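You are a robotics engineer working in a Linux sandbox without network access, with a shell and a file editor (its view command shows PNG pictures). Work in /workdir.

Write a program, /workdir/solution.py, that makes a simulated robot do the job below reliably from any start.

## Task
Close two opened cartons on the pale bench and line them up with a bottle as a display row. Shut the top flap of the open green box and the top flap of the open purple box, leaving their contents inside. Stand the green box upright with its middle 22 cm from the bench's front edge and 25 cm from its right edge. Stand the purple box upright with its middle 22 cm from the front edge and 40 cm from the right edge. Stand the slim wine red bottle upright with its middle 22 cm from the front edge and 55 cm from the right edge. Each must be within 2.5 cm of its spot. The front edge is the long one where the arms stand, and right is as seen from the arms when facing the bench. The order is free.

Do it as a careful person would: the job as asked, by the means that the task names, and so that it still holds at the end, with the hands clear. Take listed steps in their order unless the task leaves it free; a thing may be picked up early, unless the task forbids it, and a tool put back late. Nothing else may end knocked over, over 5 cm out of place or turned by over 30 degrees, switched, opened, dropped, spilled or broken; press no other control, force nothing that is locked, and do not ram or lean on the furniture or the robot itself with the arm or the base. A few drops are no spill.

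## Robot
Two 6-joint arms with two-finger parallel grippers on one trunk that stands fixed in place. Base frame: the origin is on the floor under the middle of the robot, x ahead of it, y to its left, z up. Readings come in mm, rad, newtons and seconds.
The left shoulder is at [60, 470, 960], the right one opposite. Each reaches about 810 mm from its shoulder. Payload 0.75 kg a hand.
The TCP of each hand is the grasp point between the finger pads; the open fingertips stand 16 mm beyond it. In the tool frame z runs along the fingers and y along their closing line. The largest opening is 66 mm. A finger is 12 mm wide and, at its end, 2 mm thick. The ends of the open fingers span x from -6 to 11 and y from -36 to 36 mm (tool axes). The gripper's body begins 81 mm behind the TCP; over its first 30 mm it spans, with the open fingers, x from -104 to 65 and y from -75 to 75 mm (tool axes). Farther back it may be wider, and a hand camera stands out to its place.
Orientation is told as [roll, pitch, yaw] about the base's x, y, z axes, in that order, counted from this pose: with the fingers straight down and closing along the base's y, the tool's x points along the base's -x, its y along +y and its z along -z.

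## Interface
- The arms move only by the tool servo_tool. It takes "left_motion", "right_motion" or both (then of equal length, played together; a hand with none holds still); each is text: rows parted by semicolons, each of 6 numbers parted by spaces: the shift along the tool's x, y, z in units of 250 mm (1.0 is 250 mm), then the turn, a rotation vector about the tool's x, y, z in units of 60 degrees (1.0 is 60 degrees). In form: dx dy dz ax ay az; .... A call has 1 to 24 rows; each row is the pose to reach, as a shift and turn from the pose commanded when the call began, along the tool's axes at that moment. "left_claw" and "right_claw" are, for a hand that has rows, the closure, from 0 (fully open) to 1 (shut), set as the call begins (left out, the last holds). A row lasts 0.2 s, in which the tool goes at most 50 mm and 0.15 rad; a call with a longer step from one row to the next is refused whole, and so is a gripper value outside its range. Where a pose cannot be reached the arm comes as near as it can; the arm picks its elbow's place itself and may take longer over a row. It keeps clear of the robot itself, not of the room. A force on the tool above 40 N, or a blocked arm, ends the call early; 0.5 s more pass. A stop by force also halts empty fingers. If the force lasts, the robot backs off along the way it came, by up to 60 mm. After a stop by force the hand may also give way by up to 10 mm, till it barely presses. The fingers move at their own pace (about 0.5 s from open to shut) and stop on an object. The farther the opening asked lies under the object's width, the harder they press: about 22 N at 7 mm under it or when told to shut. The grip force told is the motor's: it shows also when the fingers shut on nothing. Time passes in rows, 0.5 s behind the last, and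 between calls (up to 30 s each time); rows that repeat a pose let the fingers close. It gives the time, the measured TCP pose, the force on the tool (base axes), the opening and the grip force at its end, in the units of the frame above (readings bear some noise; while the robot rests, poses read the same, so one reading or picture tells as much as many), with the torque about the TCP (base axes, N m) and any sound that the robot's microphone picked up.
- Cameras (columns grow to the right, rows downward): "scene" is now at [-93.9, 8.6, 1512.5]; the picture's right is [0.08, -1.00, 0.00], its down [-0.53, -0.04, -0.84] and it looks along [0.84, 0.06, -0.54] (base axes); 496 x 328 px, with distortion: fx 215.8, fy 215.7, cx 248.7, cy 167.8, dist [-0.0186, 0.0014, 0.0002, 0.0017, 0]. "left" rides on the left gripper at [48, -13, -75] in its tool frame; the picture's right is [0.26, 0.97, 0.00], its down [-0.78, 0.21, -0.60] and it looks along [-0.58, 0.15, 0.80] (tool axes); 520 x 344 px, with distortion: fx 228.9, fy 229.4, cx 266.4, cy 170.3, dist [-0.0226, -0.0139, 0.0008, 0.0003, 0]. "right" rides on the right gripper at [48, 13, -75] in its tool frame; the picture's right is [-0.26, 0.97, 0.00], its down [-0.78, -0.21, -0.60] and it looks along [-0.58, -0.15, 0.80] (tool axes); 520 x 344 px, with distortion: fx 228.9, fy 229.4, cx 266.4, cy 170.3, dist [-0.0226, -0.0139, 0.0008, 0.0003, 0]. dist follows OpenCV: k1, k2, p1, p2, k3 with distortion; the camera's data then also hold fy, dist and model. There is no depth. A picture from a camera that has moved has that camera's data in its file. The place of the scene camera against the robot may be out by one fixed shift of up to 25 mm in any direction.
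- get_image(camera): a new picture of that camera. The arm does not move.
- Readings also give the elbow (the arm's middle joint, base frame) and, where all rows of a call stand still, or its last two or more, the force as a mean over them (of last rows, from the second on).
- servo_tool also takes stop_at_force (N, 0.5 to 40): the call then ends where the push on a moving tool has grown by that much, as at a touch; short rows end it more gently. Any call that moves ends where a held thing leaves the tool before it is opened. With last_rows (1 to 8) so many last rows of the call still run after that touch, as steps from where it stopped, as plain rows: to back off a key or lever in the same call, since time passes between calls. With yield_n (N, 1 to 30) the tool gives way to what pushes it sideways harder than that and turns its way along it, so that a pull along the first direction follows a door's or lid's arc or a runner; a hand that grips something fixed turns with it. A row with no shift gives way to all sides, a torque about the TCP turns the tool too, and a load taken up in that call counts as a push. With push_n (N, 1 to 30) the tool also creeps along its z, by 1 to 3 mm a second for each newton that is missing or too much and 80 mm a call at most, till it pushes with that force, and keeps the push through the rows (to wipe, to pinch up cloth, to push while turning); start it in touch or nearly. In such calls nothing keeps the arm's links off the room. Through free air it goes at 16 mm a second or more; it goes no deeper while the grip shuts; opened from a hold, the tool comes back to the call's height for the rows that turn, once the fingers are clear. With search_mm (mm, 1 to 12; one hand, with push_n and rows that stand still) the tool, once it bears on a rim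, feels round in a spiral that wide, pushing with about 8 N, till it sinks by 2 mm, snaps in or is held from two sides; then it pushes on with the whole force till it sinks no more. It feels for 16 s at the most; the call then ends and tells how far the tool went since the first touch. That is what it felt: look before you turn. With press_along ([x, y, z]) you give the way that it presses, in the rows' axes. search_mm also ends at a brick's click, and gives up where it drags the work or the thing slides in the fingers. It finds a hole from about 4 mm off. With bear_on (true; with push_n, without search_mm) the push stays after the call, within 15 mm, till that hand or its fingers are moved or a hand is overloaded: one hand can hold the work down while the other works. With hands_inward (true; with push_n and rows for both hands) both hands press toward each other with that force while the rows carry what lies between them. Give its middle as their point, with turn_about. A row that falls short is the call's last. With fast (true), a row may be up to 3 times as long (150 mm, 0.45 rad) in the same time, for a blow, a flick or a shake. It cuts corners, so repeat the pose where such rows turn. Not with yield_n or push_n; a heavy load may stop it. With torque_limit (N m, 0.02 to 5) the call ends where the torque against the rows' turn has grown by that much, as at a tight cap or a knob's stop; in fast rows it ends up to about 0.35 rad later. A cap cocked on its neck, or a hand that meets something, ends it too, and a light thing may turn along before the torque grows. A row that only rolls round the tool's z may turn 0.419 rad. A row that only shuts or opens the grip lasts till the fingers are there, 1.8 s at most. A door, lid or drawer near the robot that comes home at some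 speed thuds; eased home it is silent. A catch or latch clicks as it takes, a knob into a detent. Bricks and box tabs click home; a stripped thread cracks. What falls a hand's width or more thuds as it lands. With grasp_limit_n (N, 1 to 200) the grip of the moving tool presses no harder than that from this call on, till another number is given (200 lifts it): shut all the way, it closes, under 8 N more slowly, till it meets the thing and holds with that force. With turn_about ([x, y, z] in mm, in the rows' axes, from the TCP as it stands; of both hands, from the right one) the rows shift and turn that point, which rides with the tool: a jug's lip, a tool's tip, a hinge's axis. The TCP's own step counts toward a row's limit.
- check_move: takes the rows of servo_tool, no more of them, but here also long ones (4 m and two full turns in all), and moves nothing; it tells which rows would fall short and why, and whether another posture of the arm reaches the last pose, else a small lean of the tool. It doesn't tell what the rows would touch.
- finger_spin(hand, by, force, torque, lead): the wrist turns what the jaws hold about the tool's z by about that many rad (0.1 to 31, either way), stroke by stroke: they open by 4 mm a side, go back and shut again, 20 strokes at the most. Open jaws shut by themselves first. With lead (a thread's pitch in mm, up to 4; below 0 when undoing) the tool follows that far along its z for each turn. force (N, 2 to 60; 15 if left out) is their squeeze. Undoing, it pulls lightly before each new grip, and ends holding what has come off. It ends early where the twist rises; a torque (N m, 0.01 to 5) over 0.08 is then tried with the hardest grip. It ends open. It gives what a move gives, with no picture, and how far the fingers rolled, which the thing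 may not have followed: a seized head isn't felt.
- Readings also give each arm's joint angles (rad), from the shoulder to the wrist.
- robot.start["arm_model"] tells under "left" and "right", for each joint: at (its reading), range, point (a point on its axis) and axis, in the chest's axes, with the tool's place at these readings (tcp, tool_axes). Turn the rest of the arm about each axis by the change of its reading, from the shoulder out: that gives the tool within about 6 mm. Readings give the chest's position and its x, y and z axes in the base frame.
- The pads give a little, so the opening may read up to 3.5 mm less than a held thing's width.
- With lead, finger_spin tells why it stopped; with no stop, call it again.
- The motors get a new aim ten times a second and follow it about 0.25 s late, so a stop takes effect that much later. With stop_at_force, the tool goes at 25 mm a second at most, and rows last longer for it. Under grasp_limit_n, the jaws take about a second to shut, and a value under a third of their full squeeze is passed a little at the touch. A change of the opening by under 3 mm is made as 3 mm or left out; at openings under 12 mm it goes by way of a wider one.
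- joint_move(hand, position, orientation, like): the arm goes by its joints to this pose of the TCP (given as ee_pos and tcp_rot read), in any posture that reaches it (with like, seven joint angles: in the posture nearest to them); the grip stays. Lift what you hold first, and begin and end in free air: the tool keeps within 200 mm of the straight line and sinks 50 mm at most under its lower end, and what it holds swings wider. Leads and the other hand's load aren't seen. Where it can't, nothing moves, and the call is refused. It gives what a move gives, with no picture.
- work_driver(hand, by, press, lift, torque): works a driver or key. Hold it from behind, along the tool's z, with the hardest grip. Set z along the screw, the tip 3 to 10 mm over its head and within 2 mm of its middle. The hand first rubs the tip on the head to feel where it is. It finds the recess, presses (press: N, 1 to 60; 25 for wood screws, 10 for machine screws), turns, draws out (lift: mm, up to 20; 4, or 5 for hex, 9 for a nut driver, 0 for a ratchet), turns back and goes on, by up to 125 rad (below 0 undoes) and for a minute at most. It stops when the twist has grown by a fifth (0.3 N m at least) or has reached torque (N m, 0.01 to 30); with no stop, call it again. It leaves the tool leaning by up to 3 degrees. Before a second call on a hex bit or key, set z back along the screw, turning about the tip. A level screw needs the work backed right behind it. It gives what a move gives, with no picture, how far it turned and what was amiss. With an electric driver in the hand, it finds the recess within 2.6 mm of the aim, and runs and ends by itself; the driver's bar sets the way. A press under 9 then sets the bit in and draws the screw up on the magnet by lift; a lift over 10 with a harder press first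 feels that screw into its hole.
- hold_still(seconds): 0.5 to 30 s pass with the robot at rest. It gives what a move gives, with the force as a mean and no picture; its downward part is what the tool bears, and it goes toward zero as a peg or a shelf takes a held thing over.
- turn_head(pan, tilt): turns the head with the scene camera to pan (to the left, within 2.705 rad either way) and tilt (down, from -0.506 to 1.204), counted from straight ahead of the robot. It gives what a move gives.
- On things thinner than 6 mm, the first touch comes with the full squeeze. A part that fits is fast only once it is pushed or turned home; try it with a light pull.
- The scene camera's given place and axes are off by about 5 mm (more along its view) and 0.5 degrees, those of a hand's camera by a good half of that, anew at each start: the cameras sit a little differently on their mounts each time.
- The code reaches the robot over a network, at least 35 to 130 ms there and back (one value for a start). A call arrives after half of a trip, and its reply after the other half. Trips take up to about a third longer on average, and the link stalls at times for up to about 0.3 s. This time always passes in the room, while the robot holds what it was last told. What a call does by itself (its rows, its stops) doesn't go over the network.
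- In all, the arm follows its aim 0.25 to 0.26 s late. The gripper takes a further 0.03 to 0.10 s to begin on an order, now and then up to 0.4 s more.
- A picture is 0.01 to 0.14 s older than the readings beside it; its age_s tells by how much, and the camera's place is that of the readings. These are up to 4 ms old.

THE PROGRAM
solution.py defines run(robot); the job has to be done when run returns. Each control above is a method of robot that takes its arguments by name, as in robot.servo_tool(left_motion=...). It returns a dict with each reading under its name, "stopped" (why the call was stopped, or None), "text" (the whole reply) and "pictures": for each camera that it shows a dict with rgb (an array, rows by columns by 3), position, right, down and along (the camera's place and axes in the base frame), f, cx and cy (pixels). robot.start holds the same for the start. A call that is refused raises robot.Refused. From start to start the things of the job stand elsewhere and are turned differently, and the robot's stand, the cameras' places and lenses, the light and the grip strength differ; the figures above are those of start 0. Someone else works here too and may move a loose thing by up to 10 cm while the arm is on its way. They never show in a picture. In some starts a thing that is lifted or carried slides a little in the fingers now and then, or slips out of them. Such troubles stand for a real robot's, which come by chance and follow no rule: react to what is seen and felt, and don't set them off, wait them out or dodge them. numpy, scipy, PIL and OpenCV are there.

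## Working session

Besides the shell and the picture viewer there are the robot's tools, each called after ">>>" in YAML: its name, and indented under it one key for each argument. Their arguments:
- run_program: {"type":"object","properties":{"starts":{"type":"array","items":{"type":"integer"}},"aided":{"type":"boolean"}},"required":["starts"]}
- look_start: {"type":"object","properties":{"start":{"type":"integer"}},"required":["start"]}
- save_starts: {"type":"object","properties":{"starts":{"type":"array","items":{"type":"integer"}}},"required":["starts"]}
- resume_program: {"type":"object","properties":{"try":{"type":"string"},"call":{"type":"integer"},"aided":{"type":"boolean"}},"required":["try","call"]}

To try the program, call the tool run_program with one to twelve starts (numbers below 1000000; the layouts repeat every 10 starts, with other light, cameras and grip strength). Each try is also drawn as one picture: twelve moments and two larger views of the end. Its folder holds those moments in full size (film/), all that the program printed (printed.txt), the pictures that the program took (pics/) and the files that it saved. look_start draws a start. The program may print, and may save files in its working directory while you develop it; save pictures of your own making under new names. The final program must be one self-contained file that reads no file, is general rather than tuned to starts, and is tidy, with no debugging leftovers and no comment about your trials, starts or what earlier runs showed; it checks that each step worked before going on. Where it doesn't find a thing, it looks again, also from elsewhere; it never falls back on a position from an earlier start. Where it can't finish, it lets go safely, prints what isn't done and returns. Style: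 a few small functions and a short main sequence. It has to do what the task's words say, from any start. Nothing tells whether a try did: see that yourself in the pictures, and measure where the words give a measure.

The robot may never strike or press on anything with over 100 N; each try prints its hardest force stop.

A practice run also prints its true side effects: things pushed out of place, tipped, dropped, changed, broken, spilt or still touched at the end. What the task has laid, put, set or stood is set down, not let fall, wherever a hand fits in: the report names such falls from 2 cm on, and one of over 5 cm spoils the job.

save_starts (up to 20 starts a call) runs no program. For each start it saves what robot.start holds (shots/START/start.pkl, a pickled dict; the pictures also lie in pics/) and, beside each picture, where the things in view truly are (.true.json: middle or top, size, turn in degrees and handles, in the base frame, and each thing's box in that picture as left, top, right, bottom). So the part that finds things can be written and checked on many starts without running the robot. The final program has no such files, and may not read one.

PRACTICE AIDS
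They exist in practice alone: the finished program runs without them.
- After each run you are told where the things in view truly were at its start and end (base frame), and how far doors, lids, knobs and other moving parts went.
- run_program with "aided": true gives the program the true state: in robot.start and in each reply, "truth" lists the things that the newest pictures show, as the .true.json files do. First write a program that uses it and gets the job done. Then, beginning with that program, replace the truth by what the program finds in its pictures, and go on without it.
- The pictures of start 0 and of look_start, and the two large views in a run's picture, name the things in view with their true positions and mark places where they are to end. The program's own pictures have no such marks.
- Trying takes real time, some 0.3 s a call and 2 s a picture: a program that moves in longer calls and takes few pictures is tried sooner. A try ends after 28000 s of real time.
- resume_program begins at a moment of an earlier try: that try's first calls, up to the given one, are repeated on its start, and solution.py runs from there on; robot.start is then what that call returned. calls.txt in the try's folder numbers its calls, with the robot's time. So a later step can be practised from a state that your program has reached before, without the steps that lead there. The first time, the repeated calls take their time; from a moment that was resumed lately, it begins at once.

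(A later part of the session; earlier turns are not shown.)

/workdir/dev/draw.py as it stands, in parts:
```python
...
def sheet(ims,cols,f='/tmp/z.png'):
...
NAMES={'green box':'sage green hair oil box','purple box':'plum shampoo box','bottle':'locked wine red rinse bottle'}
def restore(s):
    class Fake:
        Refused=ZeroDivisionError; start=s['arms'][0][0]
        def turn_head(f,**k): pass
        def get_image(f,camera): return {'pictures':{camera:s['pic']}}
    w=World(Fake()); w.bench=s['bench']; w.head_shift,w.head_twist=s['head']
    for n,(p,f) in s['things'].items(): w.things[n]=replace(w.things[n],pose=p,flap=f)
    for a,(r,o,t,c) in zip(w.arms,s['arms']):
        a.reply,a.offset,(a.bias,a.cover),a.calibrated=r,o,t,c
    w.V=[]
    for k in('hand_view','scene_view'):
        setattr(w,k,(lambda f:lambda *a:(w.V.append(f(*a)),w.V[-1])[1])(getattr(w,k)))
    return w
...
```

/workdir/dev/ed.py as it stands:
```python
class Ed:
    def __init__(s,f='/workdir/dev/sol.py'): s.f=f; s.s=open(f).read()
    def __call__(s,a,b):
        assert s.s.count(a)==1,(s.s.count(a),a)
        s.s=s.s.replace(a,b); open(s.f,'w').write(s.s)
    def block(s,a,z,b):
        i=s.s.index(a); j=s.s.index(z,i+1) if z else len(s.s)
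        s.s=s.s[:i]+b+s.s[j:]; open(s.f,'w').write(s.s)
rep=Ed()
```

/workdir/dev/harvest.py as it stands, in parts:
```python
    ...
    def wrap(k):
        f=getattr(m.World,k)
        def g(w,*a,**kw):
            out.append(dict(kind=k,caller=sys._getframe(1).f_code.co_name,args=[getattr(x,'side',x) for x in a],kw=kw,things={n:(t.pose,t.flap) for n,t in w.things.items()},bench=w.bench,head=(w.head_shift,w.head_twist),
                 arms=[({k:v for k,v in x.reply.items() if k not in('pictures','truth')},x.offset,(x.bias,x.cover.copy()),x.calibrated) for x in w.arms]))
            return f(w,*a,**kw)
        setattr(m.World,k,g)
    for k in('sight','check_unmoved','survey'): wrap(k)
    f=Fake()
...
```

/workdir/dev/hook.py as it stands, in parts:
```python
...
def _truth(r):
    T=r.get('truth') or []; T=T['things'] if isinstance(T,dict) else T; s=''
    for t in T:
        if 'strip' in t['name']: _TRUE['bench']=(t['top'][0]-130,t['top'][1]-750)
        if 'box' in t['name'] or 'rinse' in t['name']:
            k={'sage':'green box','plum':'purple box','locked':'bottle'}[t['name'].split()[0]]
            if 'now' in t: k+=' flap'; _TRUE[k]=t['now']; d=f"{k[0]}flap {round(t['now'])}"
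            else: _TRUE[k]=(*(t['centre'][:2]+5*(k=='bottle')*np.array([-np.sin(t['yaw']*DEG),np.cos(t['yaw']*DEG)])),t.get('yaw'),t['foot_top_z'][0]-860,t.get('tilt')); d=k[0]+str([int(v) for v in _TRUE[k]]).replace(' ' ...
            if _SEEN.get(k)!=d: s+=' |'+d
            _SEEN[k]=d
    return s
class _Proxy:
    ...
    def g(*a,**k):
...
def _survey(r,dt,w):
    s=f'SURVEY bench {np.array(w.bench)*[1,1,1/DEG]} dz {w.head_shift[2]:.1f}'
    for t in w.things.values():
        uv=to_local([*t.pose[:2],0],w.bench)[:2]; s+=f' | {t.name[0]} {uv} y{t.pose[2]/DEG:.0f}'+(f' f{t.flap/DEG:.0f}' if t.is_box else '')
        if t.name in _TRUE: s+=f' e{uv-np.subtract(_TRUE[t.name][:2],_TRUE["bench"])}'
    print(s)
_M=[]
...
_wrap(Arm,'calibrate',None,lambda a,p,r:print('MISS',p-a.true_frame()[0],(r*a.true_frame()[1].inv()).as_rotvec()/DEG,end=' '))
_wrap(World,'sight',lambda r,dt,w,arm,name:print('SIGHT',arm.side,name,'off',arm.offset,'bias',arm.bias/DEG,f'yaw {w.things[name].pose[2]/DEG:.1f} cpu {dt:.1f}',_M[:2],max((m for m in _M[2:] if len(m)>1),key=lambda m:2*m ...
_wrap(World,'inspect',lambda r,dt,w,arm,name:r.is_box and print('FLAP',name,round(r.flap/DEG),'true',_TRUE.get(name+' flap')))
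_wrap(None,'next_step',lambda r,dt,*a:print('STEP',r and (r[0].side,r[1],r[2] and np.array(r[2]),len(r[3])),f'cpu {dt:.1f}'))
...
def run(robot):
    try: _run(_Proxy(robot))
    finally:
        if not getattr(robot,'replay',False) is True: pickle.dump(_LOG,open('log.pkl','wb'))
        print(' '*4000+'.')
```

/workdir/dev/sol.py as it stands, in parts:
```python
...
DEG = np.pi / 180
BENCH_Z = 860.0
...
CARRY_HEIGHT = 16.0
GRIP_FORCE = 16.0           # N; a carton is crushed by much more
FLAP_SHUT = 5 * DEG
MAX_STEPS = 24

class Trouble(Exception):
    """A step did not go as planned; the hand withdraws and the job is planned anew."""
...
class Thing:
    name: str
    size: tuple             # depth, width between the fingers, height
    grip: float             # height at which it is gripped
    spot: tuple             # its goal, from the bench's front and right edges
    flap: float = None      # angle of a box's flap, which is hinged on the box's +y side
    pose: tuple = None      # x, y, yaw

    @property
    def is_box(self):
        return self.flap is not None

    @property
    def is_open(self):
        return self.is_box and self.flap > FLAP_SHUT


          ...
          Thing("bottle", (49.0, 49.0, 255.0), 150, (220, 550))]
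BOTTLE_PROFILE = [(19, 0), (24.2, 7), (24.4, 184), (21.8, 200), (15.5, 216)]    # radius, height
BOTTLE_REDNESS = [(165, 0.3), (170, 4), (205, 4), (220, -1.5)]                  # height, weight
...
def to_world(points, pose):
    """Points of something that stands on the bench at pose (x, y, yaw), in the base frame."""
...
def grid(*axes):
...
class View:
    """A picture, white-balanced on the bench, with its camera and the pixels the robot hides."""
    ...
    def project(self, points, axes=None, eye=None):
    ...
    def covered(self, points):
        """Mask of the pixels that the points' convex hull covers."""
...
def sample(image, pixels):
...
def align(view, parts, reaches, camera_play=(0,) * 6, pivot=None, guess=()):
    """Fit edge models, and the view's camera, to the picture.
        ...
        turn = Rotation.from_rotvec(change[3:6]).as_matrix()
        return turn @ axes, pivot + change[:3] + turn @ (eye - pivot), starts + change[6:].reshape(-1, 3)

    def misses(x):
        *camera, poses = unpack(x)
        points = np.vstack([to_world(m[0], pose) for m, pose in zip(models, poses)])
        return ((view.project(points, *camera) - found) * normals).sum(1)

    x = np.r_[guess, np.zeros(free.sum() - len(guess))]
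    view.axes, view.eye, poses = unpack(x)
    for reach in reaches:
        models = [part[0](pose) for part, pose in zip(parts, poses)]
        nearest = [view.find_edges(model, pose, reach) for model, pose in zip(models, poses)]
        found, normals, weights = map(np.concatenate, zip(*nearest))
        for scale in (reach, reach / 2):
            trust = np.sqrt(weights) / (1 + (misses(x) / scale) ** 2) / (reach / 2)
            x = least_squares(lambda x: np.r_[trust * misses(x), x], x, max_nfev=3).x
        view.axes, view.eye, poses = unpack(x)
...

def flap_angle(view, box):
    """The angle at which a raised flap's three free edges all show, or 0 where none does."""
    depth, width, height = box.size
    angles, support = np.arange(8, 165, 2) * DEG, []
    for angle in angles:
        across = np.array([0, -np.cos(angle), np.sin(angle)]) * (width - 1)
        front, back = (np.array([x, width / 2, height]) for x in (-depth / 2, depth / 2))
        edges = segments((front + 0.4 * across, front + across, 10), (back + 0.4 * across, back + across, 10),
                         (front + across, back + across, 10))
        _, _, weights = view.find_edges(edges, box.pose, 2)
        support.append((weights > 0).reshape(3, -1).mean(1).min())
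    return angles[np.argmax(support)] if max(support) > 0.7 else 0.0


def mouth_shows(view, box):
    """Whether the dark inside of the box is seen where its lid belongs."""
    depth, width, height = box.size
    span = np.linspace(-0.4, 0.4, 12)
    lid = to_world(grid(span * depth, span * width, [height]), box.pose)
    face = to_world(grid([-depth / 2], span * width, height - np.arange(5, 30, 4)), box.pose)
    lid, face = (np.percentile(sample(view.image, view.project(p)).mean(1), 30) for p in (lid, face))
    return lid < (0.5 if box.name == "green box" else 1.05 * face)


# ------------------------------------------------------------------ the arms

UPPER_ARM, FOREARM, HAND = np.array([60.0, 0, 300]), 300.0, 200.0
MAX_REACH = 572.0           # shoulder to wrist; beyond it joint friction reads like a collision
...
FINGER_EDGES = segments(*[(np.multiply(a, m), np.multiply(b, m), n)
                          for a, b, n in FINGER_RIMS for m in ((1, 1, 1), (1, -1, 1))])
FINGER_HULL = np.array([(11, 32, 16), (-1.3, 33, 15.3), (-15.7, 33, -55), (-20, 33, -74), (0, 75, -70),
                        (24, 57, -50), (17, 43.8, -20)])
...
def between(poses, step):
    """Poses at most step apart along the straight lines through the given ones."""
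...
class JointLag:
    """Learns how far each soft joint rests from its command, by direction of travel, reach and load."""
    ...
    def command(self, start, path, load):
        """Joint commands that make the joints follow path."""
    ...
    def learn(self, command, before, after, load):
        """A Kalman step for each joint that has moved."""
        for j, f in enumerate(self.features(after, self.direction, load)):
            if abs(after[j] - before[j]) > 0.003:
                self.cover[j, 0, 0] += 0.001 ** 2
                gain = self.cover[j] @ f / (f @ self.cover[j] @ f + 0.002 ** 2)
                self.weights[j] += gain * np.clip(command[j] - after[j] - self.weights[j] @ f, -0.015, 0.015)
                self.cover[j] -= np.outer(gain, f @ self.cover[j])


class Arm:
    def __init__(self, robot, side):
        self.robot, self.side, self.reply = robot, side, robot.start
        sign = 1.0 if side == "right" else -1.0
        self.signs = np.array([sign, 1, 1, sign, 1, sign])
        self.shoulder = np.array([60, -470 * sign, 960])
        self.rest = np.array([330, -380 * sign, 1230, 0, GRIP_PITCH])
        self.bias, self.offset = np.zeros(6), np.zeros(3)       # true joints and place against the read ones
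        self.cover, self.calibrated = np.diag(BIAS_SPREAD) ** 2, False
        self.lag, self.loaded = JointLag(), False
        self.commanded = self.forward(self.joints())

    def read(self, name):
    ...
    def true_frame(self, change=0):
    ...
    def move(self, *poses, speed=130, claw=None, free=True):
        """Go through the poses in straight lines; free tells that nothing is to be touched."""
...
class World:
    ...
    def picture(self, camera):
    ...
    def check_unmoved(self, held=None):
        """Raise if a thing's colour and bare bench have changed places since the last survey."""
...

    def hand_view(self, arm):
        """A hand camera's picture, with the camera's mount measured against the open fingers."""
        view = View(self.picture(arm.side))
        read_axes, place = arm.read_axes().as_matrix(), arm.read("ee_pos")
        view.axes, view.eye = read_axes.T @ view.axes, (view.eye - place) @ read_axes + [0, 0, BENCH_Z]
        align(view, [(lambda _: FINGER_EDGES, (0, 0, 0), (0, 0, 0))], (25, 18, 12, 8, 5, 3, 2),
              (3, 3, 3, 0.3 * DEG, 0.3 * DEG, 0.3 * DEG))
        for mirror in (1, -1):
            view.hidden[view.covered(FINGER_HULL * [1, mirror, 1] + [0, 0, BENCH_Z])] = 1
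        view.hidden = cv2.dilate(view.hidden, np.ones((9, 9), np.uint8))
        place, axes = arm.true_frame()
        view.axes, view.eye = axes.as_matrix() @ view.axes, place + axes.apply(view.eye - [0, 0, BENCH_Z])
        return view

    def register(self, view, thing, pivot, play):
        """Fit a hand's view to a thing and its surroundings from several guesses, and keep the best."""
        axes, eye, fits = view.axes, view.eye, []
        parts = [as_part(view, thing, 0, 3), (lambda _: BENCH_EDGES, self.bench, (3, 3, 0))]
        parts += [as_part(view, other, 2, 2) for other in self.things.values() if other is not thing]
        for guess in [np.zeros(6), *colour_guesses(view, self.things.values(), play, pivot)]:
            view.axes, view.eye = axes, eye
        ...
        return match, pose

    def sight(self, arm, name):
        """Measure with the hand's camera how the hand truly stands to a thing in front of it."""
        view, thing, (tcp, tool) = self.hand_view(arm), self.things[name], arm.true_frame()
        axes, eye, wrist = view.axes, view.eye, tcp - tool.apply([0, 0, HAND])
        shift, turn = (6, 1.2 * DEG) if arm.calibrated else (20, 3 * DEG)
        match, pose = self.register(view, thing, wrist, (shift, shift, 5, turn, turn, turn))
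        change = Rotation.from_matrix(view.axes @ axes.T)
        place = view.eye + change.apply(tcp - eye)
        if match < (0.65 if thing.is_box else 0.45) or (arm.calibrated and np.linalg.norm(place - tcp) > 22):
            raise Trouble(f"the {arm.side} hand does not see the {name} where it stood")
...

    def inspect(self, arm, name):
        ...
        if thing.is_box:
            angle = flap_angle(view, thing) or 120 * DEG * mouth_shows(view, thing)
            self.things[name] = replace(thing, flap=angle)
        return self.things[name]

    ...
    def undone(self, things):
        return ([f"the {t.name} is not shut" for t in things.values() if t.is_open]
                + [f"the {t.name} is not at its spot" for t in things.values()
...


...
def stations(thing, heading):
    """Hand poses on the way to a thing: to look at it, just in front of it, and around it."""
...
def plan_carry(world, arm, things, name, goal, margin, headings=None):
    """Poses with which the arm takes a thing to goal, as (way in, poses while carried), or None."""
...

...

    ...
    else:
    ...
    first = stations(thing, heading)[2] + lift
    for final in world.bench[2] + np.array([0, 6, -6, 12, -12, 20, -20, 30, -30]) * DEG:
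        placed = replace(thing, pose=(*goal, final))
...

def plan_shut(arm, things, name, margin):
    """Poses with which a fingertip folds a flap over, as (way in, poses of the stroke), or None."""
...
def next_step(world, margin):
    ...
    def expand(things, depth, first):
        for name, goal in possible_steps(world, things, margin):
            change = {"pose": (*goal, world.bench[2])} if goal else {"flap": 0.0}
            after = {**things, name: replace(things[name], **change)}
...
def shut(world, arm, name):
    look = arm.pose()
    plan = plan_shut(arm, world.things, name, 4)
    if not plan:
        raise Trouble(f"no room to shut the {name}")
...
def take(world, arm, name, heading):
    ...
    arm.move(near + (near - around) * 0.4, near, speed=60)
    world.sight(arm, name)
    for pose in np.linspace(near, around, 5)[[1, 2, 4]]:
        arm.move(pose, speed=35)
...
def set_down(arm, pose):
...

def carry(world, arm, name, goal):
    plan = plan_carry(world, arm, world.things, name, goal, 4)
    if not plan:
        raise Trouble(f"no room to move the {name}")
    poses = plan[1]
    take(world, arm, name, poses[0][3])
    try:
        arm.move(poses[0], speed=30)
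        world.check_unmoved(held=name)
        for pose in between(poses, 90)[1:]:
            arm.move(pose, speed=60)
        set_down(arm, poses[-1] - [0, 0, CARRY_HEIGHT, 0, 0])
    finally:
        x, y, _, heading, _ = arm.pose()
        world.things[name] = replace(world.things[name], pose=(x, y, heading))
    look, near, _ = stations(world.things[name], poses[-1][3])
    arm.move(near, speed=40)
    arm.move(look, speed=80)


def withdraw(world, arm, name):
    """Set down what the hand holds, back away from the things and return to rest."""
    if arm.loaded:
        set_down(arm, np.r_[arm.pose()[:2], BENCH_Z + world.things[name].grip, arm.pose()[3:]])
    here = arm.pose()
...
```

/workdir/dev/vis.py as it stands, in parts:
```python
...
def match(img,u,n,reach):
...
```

```bash
cd /workdir/dev; python3 - <<'EOF'
from ed import Ed
h=Ed('hook.py')
h("if 'box' in t['name'] or 'rinse' in t['name']:","if t['name'].replace(' flap','') in('plum shampoo box','sage green hair oil box','locked wine red rinse bottle'):")
EOF
cat > summ.py <<'EOF'
import sys,re
import numpy as np
np.set_printoptions(precision=0,suppress=True)
num=lambda s:np.array(re.findall(r'-?\d+\.?\d*',s),float)
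for d in sys.argv[1:]:
    L=open(d+'/printed.txt').read().split('\n'); out=[]; steps=[]; last={}; E=[]; Fm=0; hand=None; op=66; rel=None; miss=[]; mm={}; zs=[]; prev=''
    for l in L:
        m=re.match(r'\s+\[(\d+)\] \w+ . t=\d+ \[(.*?)\] F=(\d+)/(-?\d+) o=(\d+)',l)
        n=re.match(r'\s+\[(\d+)\]',l)
        if n: N=n[1]
        if m:
            hand=num(m[2]); Fm=max(Fm,int(m[3])); was=op; op=int(m[5])
            if not 30<op<60: rel=None
        for k,v in re.findall(r'\|([gpb])\[(.*?)\]',l):
            v=num(v)
            if k in last and n:
                if 30<op<60 and np.hypot(*(hand-v[:3])[:2])<40:
                    r=np.r_[v[:2]-hand[:2],v[3]-hand[2]]; zs.append(v[3])
                    if rel is not None and (abs(r-rel).max()>5 or v[4]>4): out.append(f'[{N}] slide {k} {r-rel} tilt {v[4]:.0f} z {v[3]:.0f}')
                    rel=r
                elif (abs(v-last[k])[:2].max()>6 and not(m and 30<was<60)) or v[4]>3: out.append(f'[{N}] moved {k} {last[k]}->{v}')
            last[k]=v
        for t in re.findall('<<(.*?)>>',l):
            if not('thud' in t and op<5): out.append(f'[{N}] {t[:130]}')
        if l.startswith(('Trying','Stopped','REFUSED','the ','Not ')): out.append(f'[{N}] '+l[:150])
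        if l.startswith('STEP'): steps.append(l[7]+l.split("'")[3][0]+('s' if 'None' in l else 'c') if "'" in l else 'X')
        if l.startswith('FLAP') and 'None' not in l:
            a,b=num(l)
            if (a>5)!=(b>5): out.append(f'[{N}] '+l)
        if l.startswith('MISS'):
            miss.append(np.linalg.norm(num(l)[:3])); k=l.split('SIGHT')[1].split()[1][0]; mm[k]=min(mm.get(k,1),float(num(l)[-4]))
        if 'err [' in l: E.append(abs(num(l)))
        if l.startswith('SURVEY'): fin=l
    print(d,' '.join(steps),'maxerr',np.max(E,0) if E else '','F',Fm,'miss',np.sort(miss)[-4:],mm,'z',max(zs,default=0),'OK' if any('row stands' in l for l in L) else 'NOT DONE')
    for o in out[:14]: print('     ',o)
EOF
python3 summ.py ../runs/009*; grep -h MISS ../runs/009_start{4,8}/printed.txt | cut -c1-200
```

```text
../runs/009_start1 lgs rps rps rpc rgc rgc lbc maxerr [ 4.  6. 18.  1.  2.] F 23 miss [ 5.  6. 18. 35.] {'g': 0.6, 'p': 0.91, 'b': 0.72} z 20.0 OK
      [40] FLAP purple box 134 true -0.0
      [40] Trying again: the flap of the purple box is still up
      [85] slide g [ -3.   3. -21.] tilt 4 z 0
      [86] slide g [-2.  0.  0.] tilt 5 z 0
      [87] slide g [-4.  1.  0.] tilt 8 z 0
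      [88] slide g [-1. -2.  0.] tilt 8 z 0
      [89] slide g [1. 1. 0.] tilt 8 z 0
      [91] moved g [ 485. -195.    0.    0.    2.]->[ 484. -199.    2.    0.    5.]
      [92] moved g [ 484. -199.    2.    0.    5.]->[ 483. -192.    3.    0.    0.]
../runs/009_start2 lgs rps rpc rgc rgc lbc maxerr [ 4.  6. 23.  1.  3.] F 24 miss [ 3.  4.  9. 18.] {'g': 0.71, 'p': 0.91, 'b': 0.63} z 22.0 OK
      [78] slide g [ -1.   6. -24.] tilt 5 z 0
      [79] slide g [-2.  1.  0.] tilt 6 z 0
      [80] slide g [-7.  0. -1.] tilt 11 z 0
      [81] slide g [-1.  1.  2.] tilt 12 z 0
      [82] slide g [0. 0. 0.] tilt 12 z 0
      [84] moved g [ 538. -139.  -10.    0.    3.]->[ 536. -152.   -8.    0.   14.]
      [85] moved g [ 536. -152.   -8.    0.   14.]->[ 538. -133.   -8.    0.    0.]
../runs/009_start4 rps rgc maxerr [4. 4. 4. 1. 1.] F 28 miss [ 2.  3.  4. 32.] {'p': 0.85, 'g': 0.8} z 18.0 NOT DONE
../runs/009_start5 rps lgc lgs rpc rgc lbc maxerr [ 4.  4. 14.  1.  2.] F 23 miss [ 3.  3. 22. 24.] {'p': 0.86, 'g': 0.73, 'b': 0.6} z 23.0 OK
../runs/009_start6 lgs rps rpc rgc lbc maxerr [4. 4. 6. 1. 1.] F 22 miss [ 2.  3.  6. 20.] {'g': 0.72, 'p': 0.91, 'b': 0.7} z 22.0 OK
../runs/009_start8 lgs rps rpc rgc rpc lbc maxerr [ 4.  7. 16.  1.  2.] F 27 miss [ 4.  6. 13. 27.] {'g': 0.75, 'p': 0.89, 'b': 0.8} z 32.0 OK
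MISS [-3.5 28.2 14.2] [ 3.2 -4.2  2.4] SIGHT right purple box off [-5.7 16.6 -1.2] bias [ 0.3 -0.1 -0.3 -4.7 -1.6  4.1] yaw 0.5 cpu 3.6 [[0.66], [0.11, 0.17, 0.34, 0.05]] [0.85, 0.87, 0.92, 0.36]
MISS [ 2.8  0.  -0.6] [-0.1  0.  -0.1] SIGHT right purple box off [-3.3 16.9 -1.5] bias [ 0.2 -0.1 -0.3 -4.7 -1.6  4. ] yaw 0.1 cpu 3.5 [[0.67], [0.94, 0.89, 0.93, 0.29]] [0.94, 0.89, 0.93, 0.29]
MISS [ 1.7  2.7 -2.7] [-0.3  0.1 -0.4] SIGHT right green box off [-2.1 20.4 -2.3] bias [ 0.2 -0.  -0.3 -4.6 -1.5  4. ] yaw -0.2 cpu 2.8 [[0.76], [0.88, 0.0, 0.94, 0.35]] [0.88, 0.0, 0.98, 0.4]
MISS [1.2 1.3 0.8] [-0.2  0.1 -0.4] SIGHT right green box off [-0.7 22.4 -2. ] bias [ 0.2 -0.1 -0.3 -4.5 -1.2  3.8] yaw -0.2 cpu 3.8 [[0.76], [0.79, 0.0, 0.68, 0.0]] [0.8, 0.0, 0.68, 0.0]
MISS [ 6.9 25.2  4.8] [ 1.2 -0.2  1.3] SIGHT left green box off [ 5.5 19.   1.8] bias [ 0.2 -0.2 -0.1 -0.5  1.4  1.3] yaw -0.1 cpu 3.8 [[0.76], [0.07, 0.52, 0.28, 0.54]] [0.88, 0.53, 0.94, 0.94]
MISS [ 1.  -0.1 -1. ] [ 0.   0.1 -0.1] SIGHT left green box off [ 6.5 19.   1.4] bias [ 0.2 -0.2 -0.1 -0.6  1.4  1.3] yaw 1.3 cpu 3.2 [[0.77], [0.77, 0.55, 0.94, 0.93]] [0.77, 0.55, 0.94, 0.94]
MISS [-5.1 -2.1  1.2] [ 3.3 -0.   0.1] SIGHT right purple box off [ 1.7 13.7 -0.2] bias [ 0.  -0.1 -0.1 -0.1 -0.8  2.9] yaw 1.4 cpu 3.2 [[0.77], [0.89, 0.97, 0.87, 0.91]] [0.89, 0.98, 0.87, 0.91]
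MISS [ 1.1  1.  -2. ] [-0.1  0.4 -0. ] SIGHT right purple box off [ 2.9 14.7 -0.9] bias [ 0.  -0.1 -0.1  0.1 -0.9  2.8] yaw 0.4 cpu 3.0 [[0.73], [0.96, 0.99, 0.86, 0.82]] [0.97, 0.98, 0.86, 0.81]
MISS [-0.4  0.6  0.7] [ 0.1 -0.1 -0. ] SIGHT right purple box off [ 2.5 15.3 -0.6] bias [ 0.  -0.1 -0.1  0.  -0.9  2.9] yaw 0.1 cpu 3.2 [[0.74], [0.93, 0.98, 0.84, 0.85]] [0.93, 0.98, 0.85, 0.85]
MISS [0.6 0.8 1.6] [-0.1  0.2 -0.2] SIGHT right purple box off [ 3.2 16.4  0.6] bias [ 0.  -0.2 -0.1  0.2 -0.8  2.8] yaw 0.4 cpu 2.8 [[0.73], [0.97, 0.93, 0.8, 0.41]] [0.98, 0.94, 0.8, 0.43]
MISS [ 0.3 -0.6 -1.2] [0.4 0.1 0.1] SIGHT right green box off [ 3.7 15.3  0.1] bias [ 0.  -0.1 -0.2  0.2 -0.9  3. ] yaw 1.0 cpu 3.3 [[0.74], [0.74, 0.0, 0.0, 0.81]] [0.75, 0.0, 0.0, 0.81]
MISS [2.4 1.2 0. ] [-0.8  1.   0.6] SIGHT right green box off [ 6.4 16.   2.2] bias [ 0.  -0.1 -0.   0.7 -1.3  2.5] yaw 3.3 cpu 3.4 [[0.73], [0.89, 0.0, 0.0, 0.81]] [0.89, 0.0, 0.0, 0.81]
MISS [-0.  -0.9 -1.9] [ 0.  -0.3 -0.5] SIGHT right purple box off [ 6.7 16.8 -0.4] bias [ 0.  -0.3  0.   0.8 -1.   2.4] yaw 0.9 cpu 3.2 [[0.8], [0.97, 0.13, 0.76, 0.3]] [0.97, 0.13, 0.78, 0.3]
MISS [-0.8  0.9  1.6] [ 0.  -0.5  0.2] SIGHT right purple box off [ 6.3 17.  -0.4] bias [ 0.2 -0.4  0.   0.6 -0.8  2.4] yaw 0.9 cpu 2.8 [[0.68], [0.98, 0.45, 0.9, 0.0]] [0.98, 0.45, 0.9, 0.0]
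MISS [ 2.   3.1 -1. ] [ 0.3 -0.1 -0.6] SIGHT left bottle off [ 8.5 22.9  0.1] bias [ 0.1 -0.2 -0.1 -0.4  1.2  1.6] yaw 0.0 cpu 3.2 [[0.81], [0.84, 0.09, 0.0, 0.84]] [0.86, 0.09, 0.0, 0.84]
MISS [  0.6   0.4 -13.2] [ 0.2  1.  -0.7] SIGHT left bottle off [ 7.3 23.9 -5.7] bias [ 0.6  0.4 -0.1 -0.3 -0.   1.5] yaw 0.0 cpu 3.4 [[0.8], [0.77, 0.0, 0.0, 0.59]] [0.8, 0.0, 0.0, 0.58]
```

```bash
cd /workdir/dev; sed -n '/\[70\]/,/\[105\]/p' ../runs/009_start2/printed.txt | cut -c1-170; grep -h "o=4[0-3]" ../runs/009_start{6,5}/printed.txt | head -30; export OMP_NUM_THREADS=1; (python3 harvest.py ../runs/009_start{1,2,5} & python3 harvest.py ../runs/009_start{8,6,4}; wait)
```

```text
  [70] servo r t=147 [347  68 971] F=21/2 o=66
      err [-0.  -0.8 -0.3 -0.2  0.1]
  [71] get_i right
MISS [1.9 0.2 1.8] [0.1 0.5 0.1] SIGHT right green box off [ 13.7 -18.6   0.4] bias [ 0.1  0.3  0.2 -1.8  0.8 -3.6] yaw 3.1 cpu 3.4 [[0.73], [0.84, 0.62, 0.49, 0.84]] [0.
  [72] servo r t=151 [359  69 970] F=18/2 o=66
      err [-0.4  0.5  0.6  0.4 -0. ]
  [73] servo r t=153 [373  69 969] F=23/1 o=66
      err [-1.1 -0.1  0.1  0.2  0.1]
  [74] servo r t=155 [402  71 971] F=23/1 o=66
      err [ 0.3 -0.2  1.9 -0.  -0.1]
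  [75] servo r t=156 [402  71 972] F=5/0 o=44 |g[409,72,0,0,2]
  [76] servo r t=158 [403  72 991] F=11/-10 o=43 |g[411,74,1,16,2]
      err [ 1.1  1.3  4.5  0.1 -0.7]
  [77] get_i scene
  [78] servo r t=160 [450  -1 999] F=21/-3 o=44 |g[457,7,1,0,5]
      err [-1.9  3.4 12.4  1.  -1.3]
  [79] servo r t=163 [500 -76 999] F=18/0 o=44 |g[505,-67,0,0,6]
      err [-1.7  4.1 12.7  0.8 -0.9]
  [80] servo r t=165 [ 550 -151 1000] F=18/2 o=44 |g[548,-142,-1,0,11]
      err [-1.6  3.3 13.3  0.8 -1. ]
  [81] servo r t=168 [ 553 -154  998] F=16/16 o=44 |g[550,-144,-1,0,12]
      err [ 1.6  1.4 23.3  0.4 -2.6]
  [82] servo r t=169 [ 553 -154  998] F=5/3 o=44 |g[550,-144,-2,0,12]
  [83] servo r t=171 [ 555 -157  996] F=3/3 o=66 |g[538,-139,-10,0,3]
  [84] servo r t=174 [ 497 -165  959] F=16/-7 o=66 |g[536,-152,-8,0,14]
      err [  2.1  -6.2 -12.1  -1.1   1.2]
  [85] servo r t=176 [ 452 -159 1023] F=15/-4 o=66 |g[538,-133,-8,0,0]
      err [ 0.4 -1.7 -7.  -0.9  0.9]
  [86] servo r t=179 [ 315 -356 1224] F=9/-7 o=66
      err [ 0.5  2.2 -3.4 -0.   0. ]
  [87] turn_ 
  [88] get_i scene
SURVEY bench [ 349.6 -422.4   -0.1] dz 8.0 | g [201.8 269.4] y-6 f0 e[3.8 2.4] | p [222.3 402.8] y17 f0 e[4.3 2.8] | b [145.6 626.1] y0 e[1.7 5.3]
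STEP ('right', 'green box', array([ 569.9, -172.7]), 1) cpu 0.0
  [89] servo r t=185 [ 435 -125 1026] F=15/1 o=66
      err [ 1.9 -1.5 -3.4 -0.5  0.2]
  [90] get_i scene
  [91] get_i right
MISS [0.4 0.4 0.7] [-0.  -0.2 -0.2] SIGHT right green box off [ 14.2 -18.1   0.4] bias [ 0.1  0.3  0.2 -1.8  1.  -3.5] yaw -5.1 cpu 2.9 [[0.75], [0.74, 0.66, 0.88, 0.0]] 
FLAP green box 0 true -0.0
  [92] servo r t=190 [ 477 -133  969] F=14/3 o=66
      err [ 1.1 -2.9 -0.6 -0.6  0.3]
  [93] get_i right
MISS [ 0.7 -0.1  0.9] [ 0.  -0.1 -0.3] SIGHT right green box off [ 14.8 -17.6   0.7] bias [ 0.1  0.2  0.1 -1.7  1.2 -3.5] yaw -5.3 cpu 2.8 [[0.75], [0.88, 0.68, 0.83, 0.0
  [94] servo r t=194 [ 490 -132  969] F=13/3 o=66
      err [ 0.4 -0.9 -0.1 -0.1  0.1]
  [95] servo r t=196 [ 504 -133  968] F=14/2 o=66
      err [ 0.2 -0.2  0.2 -0.1  0.1]
  [96] servo r t=197 [ 532 -135  969] F=16/3 o=66
      err [ 0.2 -0.1  0.3  0.2  0.1]
  [97] servo r t=199 [ 532 -135  969] F=4/0 o=44 |g[538,-132,-8,0,0]
  [98] servo r t=200 [ 532 -136  982] F=11/-11 o=44 |g[538,-133,-8,12,1]
      err [ 0.5 -0.4 -3.2  0.   0. ]
  [99] get_i scene
  [100] servo r t=202 [ 551 -158  984] F=19/-8 o=44 |g[557,-154,-3,14,1]
      err [ 1.4 -2.5 -0.8 -0.5 -0.1]
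  [101] servo r t=203 [ 551 -155  975] F=4/4 o=44 |g[556,-152,-3,5,1]
      err [ 0.6  0.2  2.2  0.2 -0.2]
  [102] servo r t=205 [ 551 -155  970] F=6/5 o=44 |g[557,-151,-3,0,0]
  [103] servo r t=206 [ 552 -155  969] F=9/9 o=43 |g[557,-151,-2,0,0]
  [104] servo r t=208 [ 552 -155  970] F=4/-4 o=43
  [105] servo r t=210 [ 552 -156  969] F=4/-3 o=66 |g[557,-152,-2,0,0]
  [33] servo l t=80 [443   2 976] F=0/0 o=43
  [34] servo l t=82 [443   3 995] F=11/-8 o=43 |g[462,20,0,0,1]
  [36] servo l t=85 [368  14 995] F=21/-3 o=43 |g[387,30,0,0,0]
  [37] servo l t=87 [366  12 994] F=12/11 o=43 |g[385,30,-1,0,1]
  [38] servo l t=88 [368  11 993] F=17/17 o=43 |g[386,29,-1,0,0]
  [39] servo l t=90 [368  11 993] F=8/-0 o=43
  [95] servo r t=201 [378  33 972] F=10/-0 o=43 |g[386,31,-1,0,1]
  [96] servo r t=202 [378  33 993] F=11/-11 o=43 |g[387,30,-1,21,1]
  [98] servo r t=205 [381 -46 986] F=21/-6 o=43 |g[389,-49,-1,14,1]
  [99] servo r t=207 [ 382 -124  987] F=19/-9 o=43 |g[390,-126,-1,15,1]
  [100] servo r t=209 [ 384 -201  985] F=18/-8 o=43 |g[392,-203,-1,13,1]
  [101] servo r t=211 [ 442 -199  988] F=14/1 o=43 |g[450,-202,-1,16,1]
  [102] servo r t=213 [ 500 -197  988] F=15/0 o=43 |g[509,-200,-1,16,1]
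  [103] servo r t=215 [ 501 -197  976] F=6/5 o=43 |g[509,-199,0,4,1]
  [104] servo r t=216 [ 501 -197  971] F=8/8 o=43 |g[509,-199,0,0,1]
  [105] servo r t=218 [ 502 -197  971] F=11/11 o=43 |g[510,-199,0,0,0]
  [106] servo r t=219 [ 503 -198  971] F=4/-3 o=43 |g[511,-199,0,0,0]
  [127] servo l t=258 [ 500   78 1011] F=6/5 o=43 |b[510,97,119,0,0]
  [128] servo l t=260 [ 500   78 1011] F=10/8 o=43 |b[511,97,119,0,0]
  [129] servo l t=262 [ 500   78 1011] F=5/-5 o=43
../runs/009_start8 31
../runs/009_start6 26
diverged 46 46
../runs/009_start4 10
../runs/009_start1 34
../runs/009_start2 31
../runs/009_start5 31
```

```bash
cd /workdir/dev; cat > t16.py <<'EOF'
import sys
from draw import *
for d in sys.argv[1:]:
    out=[]
    for s in pickle.load(open(f'{d}/states.pkl','rb')):
        if s['kind']!='sight' or 'pic' not in s or s['caller']!='inspect' or s['args'][1]=='bottle': continue
        w=restore(s); arm=[x for x in w.arms if x.side==s['args'][0]][0]; name=s['args'][1]
        try: v=w.sight(arm,name)
        except Trouble: continue
        out.append((d[8:]+':'+str(s['n']),v,w.things[name],s['truth'][NAMES[name]+' flap']['now']))
    pickle.dump(out,open(d+'/flaps.pkl','wb'))
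EOF
export OMP_NUM_THREADS=1; (python3 t16.py ../runs/009_start{1,2,5} & python3 t16.py ../runs/009_start{8,6,4}; wait)
cat > t17.py <<'EOF'
import glob
from draw import *
ims=[]; seen=set()
for f in sorted(glob.glob('../runs/*/flaps.pkl')):
    for tag,v,t,now in pickle.load(open(f,'rb')):
        k=(f,t.name,now>5)
        if k in seen: continue
        seen.add(k)
        c=v.project(to_world([0,15,t.size[2]+8],t.pose)); im=cv2.getRectSubPix(np.ascontiguousarray(v.lens['rgb']),(190,150),tuple(c))
        im=cv2.resize(np.uint8(255*(im/255.)**.75),None,fx=1.4,fy=1.4); cv2.putText(im,tag,(2,205),0,.45,(0,255,0)); ims.append(((t.name,now>5),im))
ims.sort(key=lambda a:a[0]); sheet([i[1] for i in ims],6)
EOF
python3 t17.py
```

```text
(no output)
```

View /tmp/z.png

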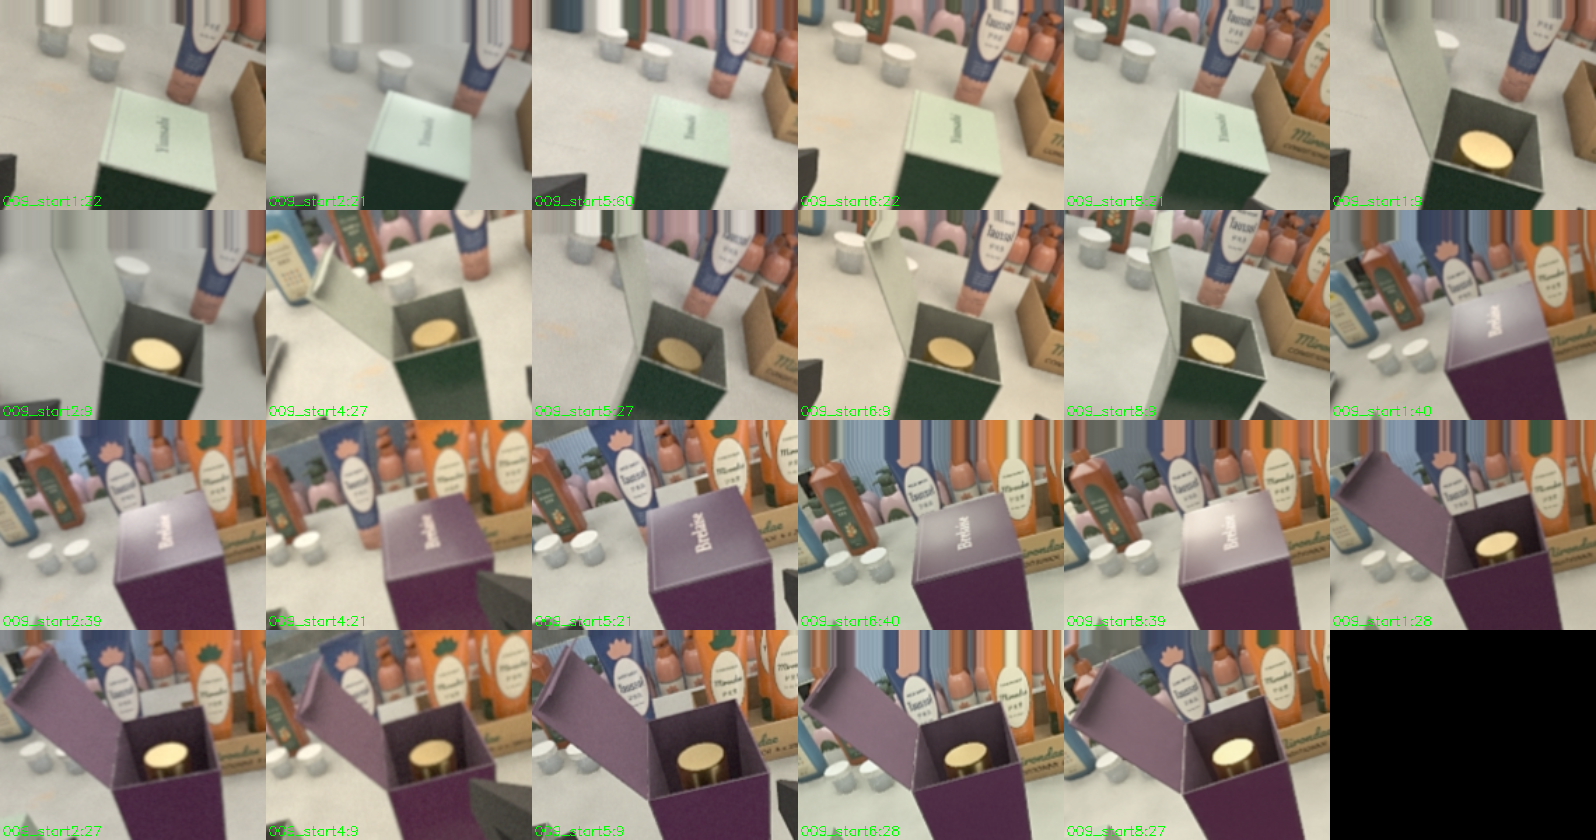

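```bash
cd /workdir/dev; cat > t18.py <<'EOF'
import glob
from draw import *
for f in sorted(glob.glob('../runs/*/flaps.pkl')):
    for tag,v,box,now in pickle.load(open(f,'rb')):
        d,w,h=box.size; span=np.linspace(-.4,.4,12)
        P=[grid(span*d,span*w,[h]),grid([-d/2],span[:5]*w,[h+2,h+3]),grid([-d/2],span*w,h-np.arange(5,30,4))]
        a,b,c=(np.percentile(sample(v.image,v.project(to_world(p,box.pose))).mean(1),30) for p in P)
        print(box.name[0],round(now),f'{a:.2f} {b:.2f} {c:.2f}  {a/c:.2f} {b/c:.2f}',tag)
EOF
python3 t18.py | sort | awk '{printf "%s | %s", $0, (NR%2?"":"\n")}'
```

```text
g 0 0.98 1.01 0.13  7.58 7.83 009_start8:69 | g 0 1.01 0.97 0.15  6.85 6.60 009_start5:60 | 
g 0 1.03 1.01 0.14  7.42 7.25 009_start5:89 | g 0 1.03 1.04 0.17  6.14 6.19 009_start2:91 | 
g 0 1.03 1.07 0.15  6.96 7.19 009_start1:98 | g 0 1.04 1.06 0.15  6.76 6.91 009_start6:22 | 
g 0 1.05 1.03 0.15  7.10 6.98 009_start6:69 | g 0 1.05 1.12 0.11  9.71 10.32 009_start1:22 | 
g 0 1.10 1.12 0.12  9.39 9.54 009_start1:76 | g 0 1.11 1.13 0.13  8.34 8.52 009_start8:21 | 
g 0 1.14 1.15 0.13  9.08 9.10 009_start2:69 | g 0 1.18 1.13 0.12  9.80 9.42 009_start2:21 | 
g 120 0.25 0.30 0.12  2.11 2.54 009_start1:9 | g 120 0.25 0.32 0.12  2.11 2.66 009_start2:9 | 
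g 120 0.26 0.35 0.14  1.84 2.45 009_start5:48 | g 120 0.28 0.36 0.14  2.01 2.59 009_start8:9 | 
g 120 0.29 0.31 0.16  1.84 1.92 009_start6:9 | g 120 0.29 0.34 0.16  1.84 2.12 009_start5:27 | 
g 120 0.29 0.39 0.16  1.79 2.41 009_start4:27 | p 0 0.49 0.51 0.22  2.19 2.29 009_start4:21 | 
p 0 0.55 0.56 0.24  2.30 2.34 009_start5:66 | p 0 0.56 0.61 0.22  2.49 2.74 009_start8:93 | 
p 0 0.56 0.64 0.25  2.25 2.56 009_start5:21 | p 0 0.61 0.64 0.23  2.65 2.77 009_start6:46 | 
p 0 0.66 0.58 0.23  2.89 2.57 009_start6:40 | p 0 0.68 0.76 0.19  3.53 3.96 009_start1:52 | 
p 0 0.68 0.76 0.19  3.56 3.96 009_start1:46 | p 0 0.73 0.77 0.19  3.78 3.97 009_start8:45 | 
p 0 0.74 0.75 0.19  3.92 4.00 009_start8:39 | p 0 0.76 0.68 0.19  4.06 3.65 009_start1:40 | 
p 0 0.76 0.81 0.20  3.72 3.99 009_start2:45 | p 0 0.78 0.83 0.21  3.75 4.02 009_start2:39 | 
p 120 0.13 0.12 0.19  0.72 0.64 009_start1:28 | p 120 0.14 0.15 0.21  0.69 0.71 009_start2:27 | 
p 120 0.15 0.09 0.19  0.77 0.44 009_start8:27 | p 120 0.16 0.09 0.23  0.72 0.40 009_start4:9 | 
p 120 0.16 0.10 0.25  0.65 0.40 009_start5:9 | p 120 0.18 0.12 0.23  0.77 0.50 009_start6:28 | 
```

```bash
cd /workdir/dev; python3 - <<'EOF'
from ed import rep, Ed
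rep.block("    flap: float = None","BOTTLE_PROFILE =",'''    lid: float = 0.0        # a box's shut lid is at least this many times as bright as its front
    is_open: bool = False   # a box's flap is hinged on the box's +y side
    pose: tuple = None      # x, y, yaw

    @property
    def is_box(self):
        return self.lid > 0


THINGS = [Thing("green box", (56.4, 42.1, 152.3), 112, (220, 250), lid=3.8, is_open=True),
          Thing("purple box", (76.0, 53.7, 213.5), 155, (220, 400), lid=1.15, is_open=True),
          Thing("bottle", (49.0, 49.0, 255.0), 150, (220, 550))]
''')
rep("FLAP_SHUT = 5 * DEG\n","")
rep.block("def flap_angle(","# ------------------------------------------------------------------ the arms",'''def mouth_shows(view, box):
    """Whether the dark inside of the box is seen where its lid, or the lid's free corner, belongs."""
    depth, width, height = box.size
    span = np.linspace(-0.4, 0.4, 12)
    patches = (grid(span * depth, span * width, [height]),
               grid([-depth / 2], span[:5] * width, [height + 2, height + 3]),
               grid([-depth / 2], span * width, height - np.arange(5, 30, 4)))
    lid, corner, face = (np.percentile(sample(view.image, view.project(to_world(p, box.pose))).mean(1), 30)
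                         for p in patches)
    return bool(min(lid, corner) < box.lid * face)


''')
rep('''            angle = flap_angle(view, thing) or 120 * DEG * mouth_shows(view, thing)
            self.things[name] = replace(thing, flap=angle)
''','''            self.things[name] = replace(thing, is_open=mouth_shows(view, thing))
''')
rep('{"flap": 0.0}','{"is_open": False}')
rep("f @ self.cover[j] @ f + 0.002 ** 2)","f @ self.cover[j] @ f + 0.002 ** 2 + (miss / 2) ** 2)")
rep("                gain = self.cover[j] @ f /","                miss = command[j] - after[j] - self.weights[j] @ f\n                gain = self.cover[j] @ f /")
rep("gain * np.clip(command[j] - after[j] - self.weights[j] @ f, -0.015, 0.015)","gain * np.clip(miss, -0.015, 0.015)")
rep("for final in world.bench[2] + np.array([0, 6, -6, 12, -12, 20, -20, 30, -30]) * DEG:","for final in world.bench[2] + np.array([0, 6, -6, 12, -12] + [22, -22, 32, -32] * (not thing.is_box)) * DEG:")
rep.block("    def hand_view(","    def register(",'''    def hand_view(self, arm):
        """A hand camera's picture. The camera's mount is measured against the fingers while they are open."""
        view = View(self.picture(arm.side))
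        if arm.loaded:
            view.axes, view.eye = arm.mount
        else:
            read_axes = arm.read_axes().as_matrix()
            view.axes, view.eye = read_axes.T @ view.axes, (view.eye - arm.read("ee_pos")) @ read_axes + [0, 0, BENCH_Z]
            align(view, [(lambda _: FINGER_EDGES, (0, 0, 0), (0, 0, 0))], (25, 18, 12, 8, 5, 3, 2),
                  (3, 3, 3, 0.3 * DEG, 0.3 * DEG, 0.3 * DEG))
            for mirror in (1, -1):
                view.hidden[view.covered(FINGER_HULL * [1, mirror, 1] + [0, 0, BENCH_Z])] = 1
            view.hidden, arm.mount = cv2.dilate(view.hidden, np.ones((9, 9), np.uint8)), (view.axes, view.eye)
        place, axes = arm.true_frame()
        view.axes, view.eye = axes.as_matrix() @ view.axes, place + axes.apply(view.eye - [0, 0, BENCH_Z])
        return view

''')
rep("self.lag, self.loaded = JointLag(), False","self.lag, self.loaded, self.mount = JointLag(), False, None")
rep.block("def carry(","def withdraw(",'''def carry(world, arm, name, goal):
    plan = plan_carry(world, arm, world.things, name, goal, 10) or plan_carry(world, arm, world.things, name, goal, 4)
    if not plan:
        raise Trouble(f"no room to move the {name}")
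    poses = plan[1]
    take(world, arm, name, poses[0][3])
    try:
        world.hand_view(arm)
        arm.move(poses[0], speed=30)
        world.check_unmoved(held=name)
        world.hand_view(arm)
        for pose in between(poses, 65)[1:]:
            arm.move(pose, speed=60)
            world.hand_view(arm)
        set_down(arm, poses[-1] - [0, 0, CARRY_HEIGHT, 0, 0])
    finally:
        x, y, _, heading, _ = arm.pose()
        world.things[name] = replace(world.things[name], pose=(x, y, heading))
    look, near, _ = stations(world.things[name], heading)
    arm.move(np.r_[near[:2], arm.pose()[2:]], speed=40)
    arm.move(look, speed=80)


''')
rep("    plan = plan_shut(arm, world.things, name, 4)\n","    plan = plan_shut(arm, world.things, name, 10) or plan_shut(arm, world.things, name, 4)\n")
rep("    def sight(self, arm, name):","    def sight(self, arm, name, play=(6, 6, 4, 1.2 * DEG, 1.2 * DEG, 1.2 * DEG)):")
rep('''        axes, eye, wrist = view.axes, view.eye, tcp - tool.apply([0, 0, HAND])
        shift, turn = (6, 1.2 * DEG) if arm.calibrated else (20, 3 * DEG)
        match, pose = self.register(view, thing, wrist, (shift, shift, 5, turn, turn, turn))
''','''        axes, eye, pivot = view.axes, view.eye, tcp
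        if not arm.calibrated:
            pivot, play = tcp - tool.apply([0, 0, HAND]), (20, 20, 5, 3 * DEG, 3 * DEG, 3 * DEG)
        match, pose = self.register(view, thing, pivot, play)
''')
rep("match < (0.65 if","match < (0.55 if")
rep("    world.sight(arm, name)\n    for pose","    world.sight(arm, name, (3, 3, 0, 0.5 * DEG, 0, 0.5 * DEG))\n    for pose")
rep("    x = np.r_[guess, np.zeros(free.sum() - len(guess))]\n","    x = np.r_[guess, np.zeros(len(play) - len(guess))][free]\n")
h=Ed('hook.py')
h("(f' f{t.flap/DEG:.0f}' if t.is_box else '')","(' open' if t.is_open else '')")
h("round(r.flap/DEG)","120*r.is_open")
h("lambda r,dt,w,arm,name:print('SIGHT'","lambda r,dt,w,arm,name,*a:print('SIGHT'")
h("_M[:2],max((m for m in _M[2:]","_M[:1],max((m for m in _M[1:]")
h("print(' '*4000+'.')","print('-'*3200)")
h=Ed('harvest.py'); h("t.flap","t.is_open"); h("for k in('sight','check_unmoved','survey')","for k in('sight','check_unmoved','survey','hand_view')")
h("        def g(w,*a,**kw):\n","        def g(w,*a,**kw):\n            if k=='hand_view' and not a[0].loaded: return f(w,*a,**kw)\n")
h("(x.bias,x.cover.copy())","(x.bias,x.cover.copy(),x.loaded,x.mount)")
h=Ed('draw.py'); h("flap=f","is_open=bool(f)"); h("a.reply,a.offset,(a.bias,a.cover),a.calibrated=r,o,t,c","a.reply,a.offset,(a.bias,a.cover,a.loaded,a.mount),a.calibrated=r,o,(*t,False,None)[:4],c")
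h=Ed('t14.py'); h("t.flap/DEG","t.is_open"); h("(arm,name)\n","(arm,*s['args'][1:])\n")
EOF
cat sol.py hook.py > ../solution.py; python3 t8.py plan 0 1 2 3 4 5 6 7 8 9 2>&1 | grep -v bench | tail -12
```

```text
Traceback (most recent call last):
  File "/workdir/dev/t8.py", line 29, in <module>
    w.things[n]=replace(w.things[n],**({'pose':(*g,p[-1][3])} if g else {'flap':0.}))
                ~~~~~~~^^^^^^^^^^^^^^^^^^^^^^^^^^^^^^^^^^^^^^^^^^^^^^^^^^^^^^^^^^^^^^
TypeError: Thing.__init__() got an unexpected keyword argument 'flap'
```

```bash
cd /workdir/dev; sed -i "s/{'flap':0.}/{'is_open':False}/" t8.py; python3 t8.py plan 0 1 2 3 4 5 6 7 8 9 2>&1 | grep -v bench | tail -12
```

```text
     l:g->[ 90. 480.] h-0,-0 r2; l:shut g; r:p->[220. 100.] h-0,-0 r2; r:g->[220. 250.] h11,-0 r2; r:shut p; r:p->[220. 400.] h-0,6 r4; l:b->[220. 550.] h0,-0 r2; 3.0
     l:shut g; r:shut p; l:b->[220. 550.] h0,-23 r2; r:p->[220. 100.] h-2,-1 r2; r:g->[220. 250.] h-1,-1 r2; r:p->[220. 400.] h-1,-1 r4; 2.4
     l:shut g; r:shut p; l:b->[220. 550.] h0,-22 r2; r:p->[220. 100.] h-0,-0 r2; r:g->[220. 250.] h-1,-0 r2; r:p->[220. 400.] h-0,-0 r4; 2.2
     l:shut g; r:shut p; l:b->[220. 550.] h0,-22 r2; r:p->[220. 100.] h0,0 r2; r:g->[220. 250.] h-0,0 r2; r:p->[220. 400.] h0,0 r4; 2.1
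     r:shut p; r:g->[220. 100.] h5,0 r4; r:shut g; r:p->[220. 400.] h-1,0 r2; r:g->[220. 250.] h0,0 r2; l:b->[220. 550.] h0,0 r2; 1.6
     r:shut p; r:p->[220. 100.] h-0,-0 r2; r:g->[220. 250.] h-1,-0 r2; r:shut g; r:p->[220. 400.] h-0,-0 r4; l:b->[220. 550.] h0,-0 r2; 1.8
     l:shut g; r:shut p; l:b->[220. 550.] h0,-32 r2; r:p->[220. 100.] h0,0 r2; r:g->[220. 250.] h-0,0 r2; r:p->[220. 400.] h0,0 r4; 2.2
     l:shut g; r:shut p; l:b->[220. 550.] h0,-22 r2; r:p->[220. 100.] h1,-0 r2; r:g->[220. 250.] h0,-0 r2; r:p->[220. 400.] h-0,-0 r4; 2.0
     l:shut g; r:shut p; r:p->[220. 100.] h-0,0 r2; r:g->[220. 250.] h11,0 r2; r:p->[220. 400.] h0,0 r4; l:b->[220. 550.] h0,0 r2; 2.0
     r:shut p; r:p->[220. 100.] h-1,-0 r2; r:g->[220. 250.] h-0,-0 r2; r:shut g; r:p->[220. 400.] h-0,-0 r4; l:b->[220. 550.] h0,-0 r2; 2.4
```

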